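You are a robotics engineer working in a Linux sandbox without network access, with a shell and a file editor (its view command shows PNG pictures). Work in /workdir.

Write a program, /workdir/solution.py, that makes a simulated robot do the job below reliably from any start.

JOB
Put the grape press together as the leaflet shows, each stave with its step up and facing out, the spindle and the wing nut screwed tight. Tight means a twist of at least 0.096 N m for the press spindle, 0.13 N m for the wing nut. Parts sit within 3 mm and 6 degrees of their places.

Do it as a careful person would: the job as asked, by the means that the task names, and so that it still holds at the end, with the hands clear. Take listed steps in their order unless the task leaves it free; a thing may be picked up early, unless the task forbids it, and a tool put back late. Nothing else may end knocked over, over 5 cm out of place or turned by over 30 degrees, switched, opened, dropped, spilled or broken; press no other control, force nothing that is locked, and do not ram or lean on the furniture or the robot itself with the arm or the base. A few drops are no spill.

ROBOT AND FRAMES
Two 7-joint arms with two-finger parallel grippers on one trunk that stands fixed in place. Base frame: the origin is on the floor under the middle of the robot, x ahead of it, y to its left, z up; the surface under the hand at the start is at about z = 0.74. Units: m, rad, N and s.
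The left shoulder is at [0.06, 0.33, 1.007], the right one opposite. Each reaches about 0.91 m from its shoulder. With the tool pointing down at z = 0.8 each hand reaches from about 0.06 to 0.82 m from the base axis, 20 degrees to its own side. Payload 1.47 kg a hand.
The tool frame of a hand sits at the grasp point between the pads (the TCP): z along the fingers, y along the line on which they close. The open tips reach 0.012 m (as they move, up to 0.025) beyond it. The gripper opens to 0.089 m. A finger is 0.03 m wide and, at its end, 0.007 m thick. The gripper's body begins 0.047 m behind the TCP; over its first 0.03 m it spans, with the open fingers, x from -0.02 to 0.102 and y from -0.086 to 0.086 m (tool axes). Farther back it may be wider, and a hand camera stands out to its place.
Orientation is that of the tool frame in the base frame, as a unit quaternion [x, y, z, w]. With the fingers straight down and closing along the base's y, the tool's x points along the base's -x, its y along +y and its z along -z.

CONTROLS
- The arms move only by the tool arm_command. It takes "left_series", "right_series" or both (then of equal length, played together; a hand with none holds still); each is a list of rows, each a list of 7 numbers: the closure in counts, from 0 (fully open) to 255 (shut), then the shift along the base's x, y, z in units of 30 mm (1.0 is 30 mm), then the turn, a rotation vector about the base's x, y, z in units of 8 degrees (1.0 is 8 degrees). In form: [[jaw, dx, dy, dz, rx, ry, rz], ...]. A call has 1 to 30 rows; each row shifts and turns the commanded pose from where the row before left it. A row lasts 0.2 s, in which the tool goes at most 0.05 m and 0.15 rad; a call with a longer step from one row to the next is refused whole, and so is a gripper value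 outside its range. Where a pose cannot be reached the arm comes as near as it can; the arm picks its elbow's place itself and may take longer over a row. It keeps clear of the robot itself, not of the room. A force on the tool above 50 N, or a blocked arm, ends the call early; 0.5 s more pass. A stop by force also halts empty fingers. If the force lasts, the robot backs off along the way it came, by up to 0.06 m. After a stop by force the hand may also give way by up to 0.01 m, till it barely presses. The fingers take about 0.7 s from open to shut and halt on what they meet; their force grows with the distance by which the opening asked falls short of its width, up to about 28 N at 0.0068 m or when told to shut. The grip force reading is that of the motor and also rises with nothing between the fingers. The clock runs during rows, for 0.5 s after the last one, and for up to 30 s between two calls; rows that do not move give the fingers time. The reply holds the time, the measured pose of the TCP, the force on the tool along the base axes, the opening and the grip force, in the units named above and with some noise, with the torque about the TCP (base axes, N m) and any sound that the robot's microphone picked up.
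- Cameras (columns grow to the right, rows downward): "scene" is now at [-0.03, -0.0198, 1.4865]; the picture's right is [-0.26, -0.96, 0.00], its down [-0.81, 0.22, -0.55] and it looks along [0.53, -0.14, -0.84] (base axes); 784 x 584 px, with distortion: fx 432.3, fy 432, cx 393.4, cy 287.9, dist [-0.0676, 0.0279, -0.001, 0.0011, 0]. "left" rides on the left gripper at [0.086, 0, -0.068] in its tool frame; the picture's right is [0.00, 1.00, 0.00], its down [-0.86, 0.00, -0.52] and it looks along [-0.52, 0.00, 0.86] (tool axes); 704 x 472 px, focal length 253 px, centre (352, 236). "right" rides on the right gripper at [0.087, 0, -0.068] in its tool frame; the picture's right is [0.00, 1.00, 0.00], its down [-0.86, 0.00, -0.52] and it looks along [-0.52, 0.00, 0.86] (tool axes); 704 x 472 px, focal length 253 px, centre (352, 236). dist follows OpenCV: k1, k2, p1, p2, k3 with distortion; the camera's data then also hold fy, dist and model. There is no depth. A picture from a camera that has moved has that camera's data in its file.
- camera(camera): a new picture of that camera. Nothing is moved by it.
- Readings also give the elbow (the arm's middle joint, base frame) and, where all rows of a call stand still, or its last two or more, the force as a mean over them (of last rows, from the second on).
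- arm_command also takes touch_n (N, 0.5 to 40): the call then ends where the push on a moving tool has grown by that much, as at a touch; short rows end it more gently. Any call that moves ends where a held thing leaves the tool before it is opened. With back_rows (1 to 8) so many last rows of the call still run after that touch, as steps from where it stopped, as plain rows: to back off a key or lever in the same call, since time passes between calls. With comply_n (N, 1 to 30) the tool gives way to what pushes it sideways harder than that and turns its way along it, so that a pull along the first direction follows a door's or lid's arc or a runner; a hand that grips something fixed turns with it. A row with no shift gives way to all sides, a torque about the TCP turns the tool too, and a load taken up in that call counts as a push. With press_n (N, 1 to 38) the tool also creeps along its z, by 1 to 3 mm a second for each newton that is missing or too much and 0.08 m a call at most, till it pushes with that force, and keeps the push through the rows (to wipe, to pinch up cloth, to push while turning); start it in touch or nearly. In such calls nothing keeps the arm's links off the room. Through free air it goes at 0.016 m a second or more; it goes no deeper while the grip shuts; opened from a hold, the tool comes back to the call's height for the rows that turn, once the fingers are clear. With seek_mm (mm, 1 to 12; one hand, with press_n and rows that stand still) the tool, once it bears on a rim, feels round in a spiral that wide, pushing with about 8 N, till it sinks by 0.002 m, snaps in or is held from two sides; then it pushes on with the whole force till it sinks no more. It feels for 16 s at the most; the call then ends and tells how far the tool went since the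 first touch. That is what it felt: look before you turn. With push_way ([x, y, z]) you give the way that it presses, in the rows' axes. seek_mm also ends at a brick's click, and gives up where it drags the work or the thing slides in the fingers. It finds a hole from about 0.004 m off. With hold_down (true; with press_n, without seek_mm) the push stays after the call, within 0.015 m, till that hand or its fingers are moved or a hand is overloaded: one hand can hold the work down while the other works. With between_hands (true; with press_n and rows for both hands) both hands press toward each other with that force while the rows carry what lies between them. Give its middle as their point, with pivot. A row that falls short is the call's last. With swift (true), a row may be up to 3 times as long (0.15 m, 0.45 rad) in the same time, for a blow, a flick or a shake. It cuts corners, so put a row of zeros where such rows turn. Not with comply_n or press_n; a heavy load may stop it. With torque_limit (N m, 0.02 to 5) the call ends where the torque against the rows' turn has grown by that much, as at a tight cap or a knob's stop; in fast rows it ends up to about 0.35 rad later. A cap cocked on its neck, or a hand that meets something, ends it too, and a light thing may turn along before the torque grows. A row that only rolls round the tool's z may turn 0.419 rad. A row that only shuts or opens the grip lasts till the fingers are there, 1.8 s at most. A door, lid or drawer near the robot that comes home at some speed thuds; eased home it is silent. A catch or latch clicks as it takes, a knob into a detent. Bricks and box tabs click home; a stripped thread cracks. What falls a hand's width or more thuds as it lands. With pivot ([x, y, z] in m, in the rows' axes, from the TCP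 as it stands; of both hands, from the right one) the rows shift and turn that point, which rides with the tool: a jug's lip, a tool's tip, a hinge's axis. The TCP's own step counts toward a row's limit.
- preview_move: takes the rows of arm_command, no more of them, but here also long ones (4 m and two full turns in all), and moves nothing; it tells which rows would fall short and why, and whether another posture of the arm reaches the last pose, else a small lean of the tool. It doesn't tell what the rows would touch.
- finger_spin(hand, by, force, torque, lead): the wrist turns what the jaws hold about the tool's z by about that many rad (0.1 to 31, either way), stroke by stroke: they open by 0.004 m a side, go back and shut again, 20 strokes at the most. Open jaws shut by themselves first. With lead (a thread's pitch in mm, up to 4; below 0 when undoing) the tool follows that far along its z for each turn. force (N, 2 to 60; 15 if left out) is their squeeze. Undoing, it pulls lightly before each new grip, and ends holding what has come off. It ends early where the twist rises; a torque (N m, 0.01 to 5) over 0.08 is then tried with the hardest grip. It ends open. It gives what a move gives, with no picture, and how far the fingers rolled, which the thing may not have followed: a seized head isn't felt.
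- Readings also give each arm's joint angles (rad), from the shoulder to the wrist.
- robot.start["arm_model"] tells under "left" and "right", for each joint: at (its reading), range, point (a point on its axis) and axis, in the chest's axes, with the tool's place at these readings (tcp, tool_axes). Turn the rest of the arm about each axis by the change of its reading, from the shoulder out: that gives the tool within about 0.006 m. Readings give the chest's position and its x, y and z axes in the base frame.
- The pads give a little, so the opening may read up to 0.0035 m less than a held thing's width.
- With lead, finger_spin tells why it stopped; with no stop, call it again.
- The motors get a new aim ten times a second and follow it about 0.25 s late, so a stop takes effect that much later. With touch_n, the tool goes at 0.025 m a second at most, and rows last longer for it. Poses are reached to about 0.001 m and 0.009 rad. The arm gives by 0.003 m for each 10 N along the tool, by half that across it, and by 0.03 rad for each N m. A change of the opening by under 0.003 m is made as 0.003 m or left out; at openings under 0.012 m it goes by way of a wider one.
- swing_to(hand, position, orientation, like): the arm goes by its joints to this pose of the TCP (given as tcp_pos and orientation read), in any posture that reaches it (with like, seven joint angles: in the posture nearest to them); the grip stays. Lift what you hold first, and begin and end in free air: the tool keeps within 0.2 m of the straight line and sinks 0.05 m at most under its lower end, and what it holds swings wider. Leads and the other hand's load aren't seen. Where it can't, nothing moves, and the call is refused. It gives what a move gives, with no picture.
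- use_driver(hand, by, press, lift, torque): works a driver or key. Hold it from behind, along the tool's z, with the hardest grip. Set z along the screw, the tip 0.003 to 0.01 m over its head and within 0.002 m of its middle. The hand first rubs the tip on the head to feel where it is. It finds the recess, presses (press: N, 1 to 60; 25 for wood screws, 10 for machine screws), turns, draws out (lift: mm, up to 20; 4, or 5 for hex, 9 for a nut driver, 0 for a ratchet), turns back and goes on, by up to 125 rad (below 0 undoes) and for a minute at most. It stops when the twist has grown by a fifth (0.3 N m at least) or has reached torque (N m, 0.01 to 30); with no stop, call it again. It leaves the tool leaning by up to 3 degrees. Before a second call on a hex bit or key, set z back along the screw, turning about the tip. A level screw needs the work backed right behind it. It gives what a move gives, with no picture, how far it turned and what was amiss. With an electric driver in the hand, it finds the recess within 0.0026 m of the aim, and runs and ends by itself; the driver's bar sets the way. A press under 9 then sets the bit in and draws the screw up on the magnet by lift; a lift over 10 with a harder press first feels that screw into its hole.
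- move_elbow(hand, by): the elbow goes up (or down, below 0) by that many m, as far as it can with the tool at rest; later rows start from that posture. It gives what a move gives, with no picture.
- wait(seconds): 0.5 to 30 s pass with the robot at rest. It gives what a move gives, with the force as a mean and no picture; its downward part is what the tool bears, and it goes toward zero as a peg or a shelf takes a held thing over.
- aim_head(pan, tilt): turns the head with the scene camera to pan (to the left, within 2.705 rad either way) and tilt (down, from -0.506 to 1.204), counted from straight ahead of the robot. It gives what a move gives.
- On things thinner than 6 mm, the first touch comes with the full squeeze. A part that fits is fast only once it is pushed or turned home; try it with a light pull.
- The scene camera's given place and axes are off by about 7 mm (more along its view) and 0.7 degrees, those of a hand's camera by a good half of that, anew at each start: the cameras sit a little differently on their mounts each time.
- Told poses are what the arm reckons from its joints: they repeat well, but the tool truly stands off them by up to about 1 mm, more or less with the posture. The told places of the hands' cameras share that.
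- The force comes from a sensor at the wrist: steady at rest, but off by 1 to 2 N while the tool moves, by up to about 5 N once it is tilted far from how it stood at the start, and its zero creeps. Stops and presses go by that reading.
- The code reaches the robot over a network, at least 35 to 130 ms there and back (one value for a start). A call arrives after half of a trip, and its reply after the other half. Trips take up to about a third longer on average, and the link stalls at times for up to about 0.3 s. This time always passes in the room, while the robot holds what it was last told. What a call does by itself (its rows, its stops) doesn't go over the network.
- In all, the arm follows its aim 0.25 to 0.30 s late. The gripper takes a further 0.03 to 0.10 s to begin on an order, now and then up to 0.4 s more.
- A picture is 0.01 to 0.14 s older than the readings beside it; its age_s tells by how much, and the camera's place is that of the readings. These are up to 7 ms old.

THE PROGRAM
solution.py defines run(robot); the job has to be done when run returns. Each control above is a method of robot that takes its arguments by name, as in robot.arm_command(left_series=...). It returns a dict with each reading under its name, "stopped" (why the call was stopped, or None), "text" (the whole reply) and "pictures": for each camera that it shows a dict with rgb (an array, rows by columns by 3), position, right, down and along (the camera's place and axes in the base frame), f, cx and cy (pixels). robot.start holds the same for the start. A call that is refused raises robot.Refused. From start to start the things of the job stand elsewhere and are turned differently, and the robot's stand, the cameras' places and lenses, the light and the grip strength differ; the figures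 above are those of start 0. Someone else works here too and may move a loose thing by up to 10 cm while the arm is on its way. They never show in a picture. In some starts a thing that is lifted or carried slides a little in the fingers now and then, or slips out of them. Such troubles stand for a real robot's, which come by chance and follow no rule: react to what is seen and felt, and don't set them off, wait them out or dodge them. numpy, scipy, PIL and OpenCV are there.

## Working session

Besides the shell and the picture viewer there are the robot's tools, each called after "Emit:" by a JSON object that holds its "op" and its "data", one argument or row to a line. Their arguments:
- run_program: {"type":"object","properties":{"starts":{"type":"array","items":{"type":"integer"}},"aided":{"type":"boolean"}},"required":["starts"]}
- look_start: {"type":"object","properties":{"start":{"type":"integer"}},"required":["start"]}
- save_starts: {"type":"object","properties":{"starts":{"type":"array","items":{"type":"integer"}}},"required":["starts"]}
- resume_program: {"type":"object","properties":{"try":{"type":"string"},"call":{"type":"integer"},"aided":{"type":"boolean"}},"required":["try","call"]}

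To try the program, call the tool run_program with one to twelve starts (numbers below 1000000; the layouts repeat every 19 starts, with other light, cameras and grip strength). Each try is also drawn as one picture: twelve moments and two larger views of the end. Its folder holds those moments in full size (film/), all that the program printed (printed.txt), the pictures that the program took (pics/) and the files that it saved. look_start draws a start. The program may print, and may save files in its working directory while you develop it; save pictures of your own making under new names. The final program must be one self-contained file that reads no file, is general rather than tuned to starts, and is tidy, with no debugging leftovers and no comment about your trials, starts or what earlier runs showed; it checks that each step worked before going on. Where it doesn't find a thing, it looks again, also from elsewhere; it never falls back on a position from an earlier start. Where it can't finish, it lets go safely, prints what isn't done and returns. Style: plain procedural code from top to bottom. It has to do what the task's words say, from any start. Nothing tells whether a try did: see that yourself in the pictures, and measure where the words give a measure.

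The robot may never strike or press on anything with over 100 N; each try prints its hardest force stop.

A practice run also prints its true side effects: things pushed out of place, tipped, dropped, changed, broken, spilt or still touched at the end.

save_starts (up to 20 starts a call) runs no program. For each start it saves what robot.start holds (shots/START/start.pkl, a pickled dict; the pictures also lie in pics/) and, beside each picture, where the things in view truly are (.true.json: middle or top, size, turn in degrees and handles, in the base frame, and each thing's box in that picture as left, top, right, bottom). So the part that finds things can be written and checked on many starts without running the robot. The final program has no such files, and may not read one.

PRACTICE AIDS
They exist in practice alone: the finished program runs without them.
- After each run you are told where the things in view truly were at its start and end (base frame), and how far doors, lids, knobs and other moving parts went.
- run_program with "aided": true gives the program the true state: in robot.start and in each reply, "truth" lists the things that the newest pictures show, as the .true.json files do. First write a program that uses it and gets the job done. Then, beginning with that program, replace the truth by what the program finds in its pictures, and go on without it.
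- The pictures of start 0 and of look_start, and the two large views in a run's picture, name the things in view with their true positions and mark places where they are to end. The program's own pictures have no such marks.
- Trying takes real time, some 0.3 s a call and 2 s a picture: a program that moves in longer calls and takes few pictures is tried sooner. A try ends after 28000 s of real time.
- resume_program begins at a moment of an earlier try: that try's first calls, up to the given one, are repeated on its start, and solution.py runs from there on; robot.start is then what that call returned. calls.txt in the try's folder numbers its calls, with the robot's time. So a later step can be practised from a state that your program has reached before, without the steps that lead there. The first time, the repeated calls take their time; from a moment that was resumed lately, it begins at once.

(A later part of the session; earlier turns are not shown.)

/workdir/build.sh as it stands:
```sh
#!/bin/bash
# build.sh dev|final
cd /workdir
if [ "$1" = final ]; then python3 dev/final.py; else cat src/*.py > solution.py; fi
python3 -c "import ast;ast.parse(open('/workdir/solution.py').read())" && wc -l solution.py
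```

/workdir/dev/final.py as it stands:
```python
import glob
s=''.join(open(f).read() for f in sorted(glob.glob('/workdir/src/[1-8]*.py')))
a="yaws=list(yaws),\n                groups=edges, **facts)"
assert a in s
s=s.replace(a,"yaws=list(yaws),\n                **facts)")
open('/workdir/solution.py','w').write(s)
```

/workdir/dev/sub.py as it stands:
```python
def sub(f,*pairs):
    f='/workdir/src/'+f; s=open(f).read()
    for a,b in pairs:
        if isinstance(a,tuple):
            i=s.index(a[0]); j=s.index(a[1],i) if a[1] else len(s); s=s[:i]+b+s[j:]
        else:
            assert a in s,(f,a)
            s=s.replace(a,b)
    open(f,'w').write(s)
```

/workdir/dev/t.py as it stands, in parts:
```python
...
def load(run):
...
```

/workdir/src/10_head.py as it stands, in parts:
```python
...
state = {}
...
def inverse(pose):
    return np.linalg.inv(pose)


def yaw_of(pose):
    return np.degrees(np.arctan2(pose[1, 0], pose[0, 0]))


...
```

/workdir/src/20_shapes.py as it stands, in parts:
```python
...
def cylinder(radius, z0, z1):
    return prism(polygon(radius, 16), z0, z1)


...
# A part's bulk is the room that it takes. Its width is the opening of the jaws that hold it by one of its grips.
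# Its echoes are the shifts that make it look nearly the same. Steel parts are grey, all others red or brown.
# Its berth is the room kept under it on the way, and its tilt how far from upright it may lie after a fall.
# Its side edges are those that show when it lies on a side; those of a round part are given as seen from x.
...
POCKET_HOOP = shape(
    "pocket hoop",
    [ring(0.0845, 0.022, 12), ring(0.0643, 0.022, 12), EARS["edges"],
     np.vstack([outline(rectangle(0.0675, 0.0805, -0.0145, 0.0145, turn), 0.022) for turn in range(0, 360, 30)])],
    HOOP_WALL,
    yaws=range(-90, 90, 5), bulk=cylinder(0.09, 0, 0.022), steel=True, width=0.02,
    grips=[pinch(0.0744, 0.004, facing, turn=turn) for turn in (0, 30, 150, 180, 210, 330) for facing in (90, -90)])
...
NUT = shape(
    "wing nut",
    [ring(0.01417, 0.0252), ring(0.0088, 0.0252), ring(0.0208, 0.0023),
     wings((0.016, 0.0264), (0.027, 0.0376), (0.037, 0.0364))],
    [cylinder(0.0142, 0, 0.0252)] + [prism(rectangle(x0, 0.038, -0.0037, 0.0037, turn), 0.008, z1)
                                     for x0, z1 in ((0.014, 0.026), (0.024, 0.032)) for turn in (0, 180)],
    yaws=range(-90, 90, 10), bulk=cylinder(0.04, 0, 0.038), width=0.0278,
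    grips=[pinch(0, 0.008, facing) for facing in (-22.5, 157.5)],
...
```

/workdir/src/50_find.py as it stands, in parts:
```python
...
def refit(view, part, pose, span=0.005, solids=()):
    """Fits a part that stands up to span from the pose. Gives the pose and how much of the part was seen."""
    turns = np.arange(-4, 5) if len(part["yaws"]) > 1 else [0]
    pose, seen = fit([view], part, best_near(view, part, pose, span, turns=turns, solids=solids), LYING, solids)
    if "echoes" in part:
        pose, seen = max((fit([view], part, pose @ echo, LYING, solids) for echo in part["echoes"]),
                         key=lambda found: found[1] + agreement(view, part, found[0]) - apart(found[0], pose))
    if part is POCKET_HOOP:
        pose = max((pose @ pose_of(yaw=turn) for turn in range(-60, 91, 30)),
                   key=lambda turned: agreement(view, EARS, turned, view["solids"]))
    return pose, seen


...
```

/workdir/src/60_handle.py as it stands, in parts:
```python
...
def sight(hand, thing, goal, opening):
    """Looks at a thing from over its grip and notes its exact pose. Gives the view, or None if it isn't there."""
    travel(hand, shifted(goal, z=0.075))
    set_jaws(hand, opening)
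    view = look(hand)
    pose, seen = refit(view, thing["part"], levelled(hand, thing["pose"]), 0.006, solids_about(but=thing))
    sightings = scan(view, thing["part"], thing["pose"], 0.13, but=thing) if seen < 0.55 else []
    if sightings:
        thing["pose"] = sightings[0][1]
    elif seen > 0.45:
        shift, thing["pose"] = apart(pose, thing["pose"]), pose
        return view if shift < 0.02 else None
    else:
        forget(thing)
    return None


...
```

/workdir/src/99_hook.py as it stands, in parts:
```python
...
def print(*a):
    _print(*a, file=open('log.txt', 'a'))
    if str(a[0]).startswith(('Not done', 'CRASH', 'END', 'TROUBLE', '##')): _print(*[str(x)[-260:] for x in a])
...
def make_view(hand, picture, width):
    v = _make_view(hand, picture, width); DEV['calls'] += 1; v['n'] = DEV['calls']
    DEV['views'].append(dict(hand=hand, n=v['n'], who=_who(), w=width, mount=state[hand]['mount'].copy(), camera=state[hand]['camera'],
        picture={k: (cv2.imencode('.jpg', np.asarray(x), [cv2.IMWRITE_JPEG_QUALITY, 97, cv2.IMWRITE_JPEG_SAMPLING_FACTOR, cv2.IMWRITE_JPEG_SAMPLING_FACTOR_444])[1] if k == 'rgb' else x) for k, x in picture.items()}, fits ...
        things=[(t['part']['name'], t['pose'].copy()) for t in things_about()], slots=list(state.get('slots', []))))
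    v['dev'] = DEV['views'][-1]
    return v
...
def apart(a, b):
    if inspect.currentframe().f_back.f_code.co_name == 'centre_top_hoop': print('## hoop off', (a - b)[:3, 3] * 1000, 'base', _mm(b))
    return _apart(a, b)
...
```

Emit:
{"op": "resume_program", "data": {
  "try": "046_start192",
  "call": 128
}}

```text
start 192: the program ran to its end; ended at 521 s after 88 calls; force stops 0; side effects: none; picture: runs/052_start192/film.png
truly, at the start (base frame, m): press base middle [0.599, -0.14, 0.774], turned -90.0 degrees; drain disc middle [0.44, -0.535, 0.748], turned 143.0 degrees; pocket hoop middle [0.635, -0.397, 0.751], turned -88.0 degrees; oak stave middle [0.654, 0.297, 0.798], turned -91.0 degrees; oak stave middle [0.653, 0.247, 0.798], turned -91.0 degrees; oak stave middle [0.652, 0.197, 0.798], turned -91.0 degrees; oak stave middle [0.651, 0.147, 0.798], turned -91.0 degrees; oak stave middle [0.649, 0.097, 0.798], turned -91.0 degrees; oak stave middle [0.648, 0.047, 0.798], turned -91.0 degrees; oak stave middle [0.714, 0.296, 0.798], turned -91.0 degrees; oak stave middle [0.713, 0.246, 0.798], turned -91.0 degrees; oak stave middle [0.712, 0.196, 0.798], turned -91.0 degrees; oak stave middle [0.71, 0.146, 0.798], turned -91.0 degrees; oak stave middle [0.709, 0.096, 0.798], turned -91.0 degrees; oak stave middle [0.708, 0.046, 0.798], turned -91.0 degrees; top hoop middle [0.5, 0.098, 0.75], turned -99.0 degrees
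truly, at the end (base frame, m): press base middle [0.599, -0.14, 0.774], turned -90.0 degrees; drain disc middle [0.612, -0.139, 0.788], turned -115.0 degrees; pocket hoop middle [0.612, -0.14, 0.791], turned -90.0 degrees; oak stave middle [0.654, 0.297, 0.798], turned -91.0 degrees; oak stave middle [0.653, 0.247, 0.798], turned -91.0 degrees; oak stave middle [0.652, 0.197, 0.798], turned -91.0 degrees; oak stave middle [0.651, 0.147, 0.798], turned -91.0 degrees; oak stave middle [0.649, 0.097, 0.798], turned -91.0 degrees; oak stave middle [0.648, 0.047, 0.798], turned -91.0 degrees; oak stave middle [0.714, 0.296, 0.798], turned -91.0 degrees; oak stave middle [0.713, 0.246, 0.798], turned -91.0 degrees; oak stave middle [0.712, 0.196, 0.798], turned -91.0 degrees; oak stave middle [0.71, 0.146, 0.798], turned -91.0 degrees; oak stave middle [0.709, 0.096, 0.798], turned -91.0 degrees; oak stave middle [0.708, 0.046, 0.798], turned -91.0 degrees; top hoop middle [0.5, 0.098, 0.75], turned -99.0 degrees
## hunt v173 pocket hoop [609.2 -140.6 795.5|-155.6 t8.6] 0.77 z0.99
## spot right [481.8 -510.2 740.0|135.0 t0.0] tool [410.0 -491.0 769.0|75.0 t0.0] wt 100
END calls 216 cpu 146
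```

```bash
cd /workdir; grep -n "FIT\|SEEN\|HELD\|SET\|STEP\|TROUBLE\|grasp/set_jaws" runs/051_start192/log.txt | head -44 | cut -c1-170; echo; grep -n "FIT.*pocket" runs/046_start192/log.txt | head -8 | cut -c1-170
```

```text
5:   FIT v96 sight/refit pocket hoop [634.6 -398.1 739.7|2.3 t0.0] q0.84 moved [0.3 -0.4 -0.3|-0.0 t0.0]
9: c100 197 r grasp/set_jaws [571.1 -437.9 768.3|122.4 t0.2] F[0.4, 1.2, 0.1] T[-0.17, 0.27, 0.0] w23.9 
14:TROUBLE c105 the pocket hoop sits oddly in the fingers
15:  SEEN pocket hoop 0.40
23:  SET pocket hoop right calls 4 off [-0.5  0.6  1. ]
30:   FIT v119 sight/refit pocket hoop [634.9 -397.0 739.8|-3.1 t0.0] q0.64 moved [0.2 0.1 -0.2|-1.4 t0.0]
34: c123 242 r grasp/set_jaws [568.7 -430.6 768.4|117.1 t0.3] F[0.0, 0.0, 0.1] T[-0.31, 0.04, -0.06] w20.0 
39:  SEEN pocket hoop 0.77
40:  HELD pocket hoop [ 2.  -0.5  0.3] tilt 0.6
41:   FIT v128 bring/see_press press [611.7 -140.6 739.9|-0.0 t0.0] q0.82 moved [-0.1 -0.2 -0.1|0.0 t0.0]
46:  SET pocket hoop right calls 4 off [-0.9  0.1 -0.3]
50:   FIT v136 confirm/see_press press [611.5 -140.4 739.9|-0.0 t0.0] q0.86 moved [-0.2 0.1 -0.1|-0.0 t0.0]
51:   FIT v136 stands_at/refit pocket hoop [612.0 -141.0 780.2|0.0 t0.0] q0.88 moved [-0.5 0.4 0.3|0.1 t0.0]
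54:   FIT v140 confirm/see_press press [611.7 -140.2 740.3|-0.0 t0.0] q0.87 moved [0.2 0.2 0.3|-0.0 t0.0]
55:   FIT v140 stands_at/refit pocket hoop [612.4 -140.9 780.5|-0.1 t0.0] q0.82 moved [-0.3 0.3 0.2|-0.1 t0.0]
57:   FIT v143 confirm/see_press press [611.8 -140.0 740.5|-0.0 t0.0] q0.83 moved [0.1 0.2 0.5|0.0 t0.0]
58:   FIT v143 stands_at/refit pocket hoop [612.3 -140.5 780.5|0.3 t0.0] q0.81 moved [0.5 -0.5 -0.0|0.3 t0.0]
59:TROUBLE c143 the pocket hoop isn't seen in its seat
61:   FIT v145 confirm/see_press press [611.9 -140.1 740.5|-0.0 t0.0] q0.85 moved [0.1 -0.1 0.5|0.0 t0.0]
62:   FIT v145 stands_at/refit pocket hoop [612.5 -140.6 780.5|0.2 t0.0] q0.79 moved [0.6 -0.5 0.0|0.3 t0.0]
64:   FIT v148 confirm/see_press press [611.8 -140.2 740.1|-0.0 t0.0] q0.86 moved [-0.2 -0.1 0.1|-0.0 t0.0]
65:   FIT v148 stands_at/refit pocket hoop [612.4 -140.9 780.3|-0.1 t0.0] q0.80 moved [-0.4 0.3 0.2|-0.0 t0.0]
67:   FIT v151 confirm/see_press press [612.0 -140.2 740.6|-0.0 t0.0] q0.85 moved [0.3 0.0 0.6|0.0 t0.0]
68:   FIT v151 stands_at/refit pocket hoop [612.5 -140.6 780.5|0.1 t0.0] q0.84 moved [0.5 -0.5 -0.0|0.2 t0.0]
69:TROUBLE c151 the pocket hoop isn't seen in its seat
71:   FIT v154 candidates/refit pocket hoop [252.3 -663.0 740.0|-76.0 t0.0] q0.00 moved [0.0 -0.0 0.0|-0.0 t0.0]
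72:   FIT v154 candidates/refit pocket hoop [253.3 -632.0 740.0|-78.0 t0.0] q0.00 moved [0.0 0.0 0.0|0.0 t0.0]
73:   FIT v154 candidates/refit pocket hoop [305.8 -345.0 740.0|59.2 t0.0] q0.48 moved [0.2 1.8 0.0|-0.8 t0.0]
75:   FIT v157 candidates/refit pocket hoop [237.4 -464.8 740.0|-52.3 t0.0] q0.42 moved [-2.9 3.5 -0.0|-2.3 t0.0]
76:   FIT v157 candidates/refit pocket hoop [301.3 -81.8 740.0|85.4 t0.0] q0.34 moved [0.4 0.2 0.0|0.4 t0.0]
77:   FIT v157 candidates/refit pocket hoop [258.8 -414.7 740.0|-49.0 t0.0] q0.40 moved [-0.3 0.6 -0.0|1.0 t0.0]
79:   FIT v160 candidates/refit pocket hoop [745.5 -490.2 740.0|0.1 t0.0] q0.23 moved [0.3 -0.4 -0.0|0.1 t0.0]
80:   FIT v160 candidates/refit pocket hoop [518.0 -271.4 739.9|-73.2 t0.0] q0.29 moved [-0.2 0.9 -0.1|-0.2 t0.0]
81:   FIT v160 candidates/refit pocket hoop [303.2 -360.9 740.0|0.0 t0.0] q0.00 moved [0.0 0.0 0.0|0.0 t0.0]
83:   FIT v163 candidates/refit pocket hoop [152.6 -709.0 740.0|-51.0 t0.0] q0.00 moved [0.0 0.0 0.0|0.0 t0.0]
84:   FIT v163 candidates/refit pocket hoop [137.6 -738.0 740.0|-58.0 t0.0] q0.00 moved [0.0 0.0 0.0|0.0 t0.0]
85:   FIT v163 candidates/refit pocket hoop [150.6 -539.0 740.0|-77.0 t0.0] q0.00 moved [0.0 0.0 0.0|0.0 t0.0]
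88:   FIT v167 candidates/refit pocket hoop [619.2 26.7 739.7|-0.1 t0.0] q0.42 moved [0.4 -0.2 -0.2|0.9 t0.0]
89:   FIT v167 candidates/refit pocket hoop [763.5 155.1 739.8|3.0 t0.0] q0.44 moved [-0.3 -0.7 -0.1|0.0 t0.0]
90:   FIT v167 candidates/refit pocket hoop [761.5 226.8 739.9|-3.7 t0.0] q0.38 moved [-0.3 -0.1 0.1|0.3 t0.0]
92:   FIT v170 candidates/refit pocket hoop [445.8 -192.8 739.9|44.5 t0.0] q0.42 moved [0.9 -0.2 0.0|-0.5 t0.0]
93:   FIT v170 candidates/refit pocket hoop [613.6 190.5 740.0|-12.6 t0.0] q0.34 moved [-0.3 -0.2 0.1|0.4 t0.0]
94:   FIT v170 candidates/refit pocket hoop [446.7 -255.7 739.9|-17.1 t0.0] q0.41 moved [0.7 -0.1 0.0|-0.1 t0.0]
96:   FIT v173 candidates/refit pocket hoop [69.8 347.0 739.9|77.2 t0.0] q0.46 moved [-0.9 0.4 0.0|-1.8 t0.0]

112:   FIT v67 candidates/refit pocket hoop [634.4 -397.8 739.7|2.3 t0.0] q0.74 moved [-0.6 0.1 -0.3|0.3 t0.0]
113:   FIT v67 candidates/refit pocket hoop [611.7 -403.8 739.9|17.3 t0.0] q0.41 moved [-0.2 0.1 -0.0|0.3 t0.0]
114:   FIT v67 candidates/refit pocket hoop [447.8 -354.5 739.8|-85.1 t0.0] q0.26 moved [-1.4 -0.0 -0.2|-1.1 t0.0]
161:   FIT v96 sight/refit pocket hoop [634.9 -398.0 739.7|2.3 t0.0] q0.86 moved [0.5 -0.2 -0.3|-0.0 t0.0]
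181:   FIT v113 stands_at/refit pocket hoop [611.6 -140.4 780.0|-5.2 t0.0] q0.65 moved [0.1 -0.1 0.2|-1.2 t0.0]
185:   FIT v117 stands_at/refit pocket hoop [612.0 -140.4 780.5|-4.7 t0.0] q0.63 moved [0.1 -0.2 0.1|-0.6 t0.0]
188:   FIT v120 stands_at/refit pocket hoop [611.8 -140.2 780.4|-5.0 t0.0] q0.65 moved [-0.1 0.2 -0.1|-0.9 t0.0]
192:   FIT v122 stands_at/refit pocket hoop [611.8 -140.2 780.9|-6.4 t0.0] q0.70 moved [-0.2 0.1 0.4|-2.3 t0.0]
```

```bash
cd /workdir && python3 - <<'E'
exec(open('/workdir/dev/sub.py').read())
sub('50_find.py',
('''    turns = np.arange(-4, 5) if len(part["yaws"]) > 1 else [0]
''','''    turns = part.get("sweep", range(-4, 5) if len(part["yaws"]) > 1 else [0])
'''))
sub('20_shapes.py',
('''    yaws=range(-90, 90, 5), bulk=cylinder(0.09, 0, 0.022), steel=True''','''    yaws=range(-90, 90, 5), sweep=range(-15, 15), bulk=cylinder(0.09, 0, 0.022), steel=True'''),
('''    yaws=range(-90, 90, 10), bulk=cylinder(0.04''','''    yaws=range(-90, 90, 10), sweep=range(-90, 90, 3), bulk=cylinder(0.04'''),
('''# Its echoes are the shifts that make it look nearly the same. Steel parts are grey, all others red or brown.
''','''# Its echoes are the shifts that make it look nearly the same, its sweep the turns that do.
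# Steel parts are grey, all others red or brown.
'''))
sub('60_handle.py',
('''        shift, thing["pose"] = apart(pose, thing["pose"]), pose
        return view if shift < 0.02 else None
''','''        change, thing["pose"] = inverse(thing["pose"]) @ pose, pose
        return view if apart(change, np.eye(4)) < 0.02 and abs(yaw_of(change)) < 20 else None
'''))
E
cat > dev/t42.py <<'E'
exec(open('/workdir/dev/t.py').read())
for run in sys.argv[1:]:
    D=pickle.load(open(f'/workdir/runs/{run}/dev.pkl','rb')); out=[]
    for d in D['views']:
        for nm,p,q,who in d['fits'][:2]:
            if nm in ('wing nut','pocket hoop') and who in('sight/refit','stands_at/refit') and len(out)<5:
                pic=dict(d['picture']); pic['rgb']=cv2.imdecode(pic['rgb'],1); state[d['hand']]=dict(camera=d['camera'],mount=d['mount'])
                v=make_view(d['hand'],pic,d['w']); part=NUT if nm=='wing nut' else POCKET_HOOP; t=time.time()
                p2,q2=refit(v,part,p,0.006); out.append('%s v%d %.0f/%.2f->%.0f/%.2f %.1fs'%(nm[:4],d['n'],yaw_of(p),q,yaw_of(p2),q2,time.time()-t))
    print(run,' | '.join(out),flush=True)
E
python3 dev/t42.py 051_start192 046_start{176,184,185,186,187,188,189,190,191,193} 045_start{157,178,179,180,181,182}
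```

```text
051_start192 pock v96 2/0.84->2/0.84 0.1s | pock v119 -3/0.64->25/0.78 0.1s | pock v136 0/0.88->30/0.88 0.1s | pock v140 -0/0.82->30/0.83 0.1s | pock v143 0/0.81->30/0.82 0.1s
046_start176 pock v93 0/0.94->0/0.93 0.1s | pock v110 -0/0.92->-0/0.92 0.1s | wing v591 9/0.84->9/0.83 0.1s
046_start184 pock v90 -2/0.86->-2/0.88 0.1s | pock v107 -0/0.84->-0/0.84 0.1s | wing v579 22/0.78->22/0.81 0.1s
046_start185 pock v96 0/0.89->0/0.89 0.1s | pock v113 -1/0.94->-1/0.94 0.1s | wing v614 -70/0.81->-70/0.81 0.1s
046_start186 pock v112 0/0.91->0/0.91 0.1s | pock v129 -1/0.93->-1/0.93 0.1s | wing v642 -49/0.68->-66/0.85 0.1s
046_start187 pock v108 3/0.85->3/0.85 0.1s | pock v125 -0/0.89->-0/0.87 0.1s | wing v694 45/0.73->45/0.75 0.1s
046_start188 pock v93 0/0.91->0/0.90 0.1s | pock v110 0/0.94->0/0.94 0.1s | wing v581 74/0.86->74/0.84 0.1s
046_start189 pock v99 -1/0.93->-1/0.93 0.1s | pock v116 0/0.93->0/0.93 0.1s | wing v578 65/0.85->65/0.84 0.1s
046_start190 pock v114 0/0.93->0/0.93 0.1s | pock v131 0/0.95->0/0.95 0.1s | wing v641 -58/0.92->-58/0.92 0.1s
046_start191 pock v93 -0/0.92->-0/0.92 0.1s | pock v110 -0/0.91->-0/0.91 0.1s | wing v597 66/0.84->66/0.87 0.1s
046_start193 pock v90 -1/0.88->-1/0.89 0.1s | pock v107 3/0.94->3/0.94 0.1s | wing v686 -91/0.83->-91/0.80 0.1s
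045_start157 pock v106 0/0.94->0/0.95 0.1s | pock v123 0/0.94->0/0.93 0.1s | wing v607 9/0.82->9/0.81 0.1s
045_start178 pock v96 -0/0.92->-0/0.92 0.1s | pock v113 0/0.96->0/0.96 0.1s | wing v668 -59/0.84->-59/0.84 0.1s
045_start179 pock v96 2/0.92->2/0.92 0.1s | pock v113 -0/0.93->-0/0.94 0.1s | wing v576 -31/0.81->-31/0.81 0.1s
045_start180 pock v99 1/0.88->1/0.89 0.1s | pock v116 -0/0.95->-0/0.95 0.1s | wing v562 82/0.82->82/0.84 0.1s
045_start181 pock v96 -1/0.88->-1/0.88 0.1s | pock v113 0/0.94->0/0.94 0.1s | wing v660 -29/0.82->-29/0.81 0.1s
045_start182 pock v93 -3/0.92->-3/0.92 0.1s | pock v110 -0/0.96->-0/0.96 0.1s | wing v551 -66/0.69->-53/0.84 0.1s
```

```bash
cd /workdir && mkdir -p old/src_053 && cp src/* old/src_053/ && ./build.sh dev && awk 'length>120' src/[1-8]*.py
```

```text
1644 solution.py
```

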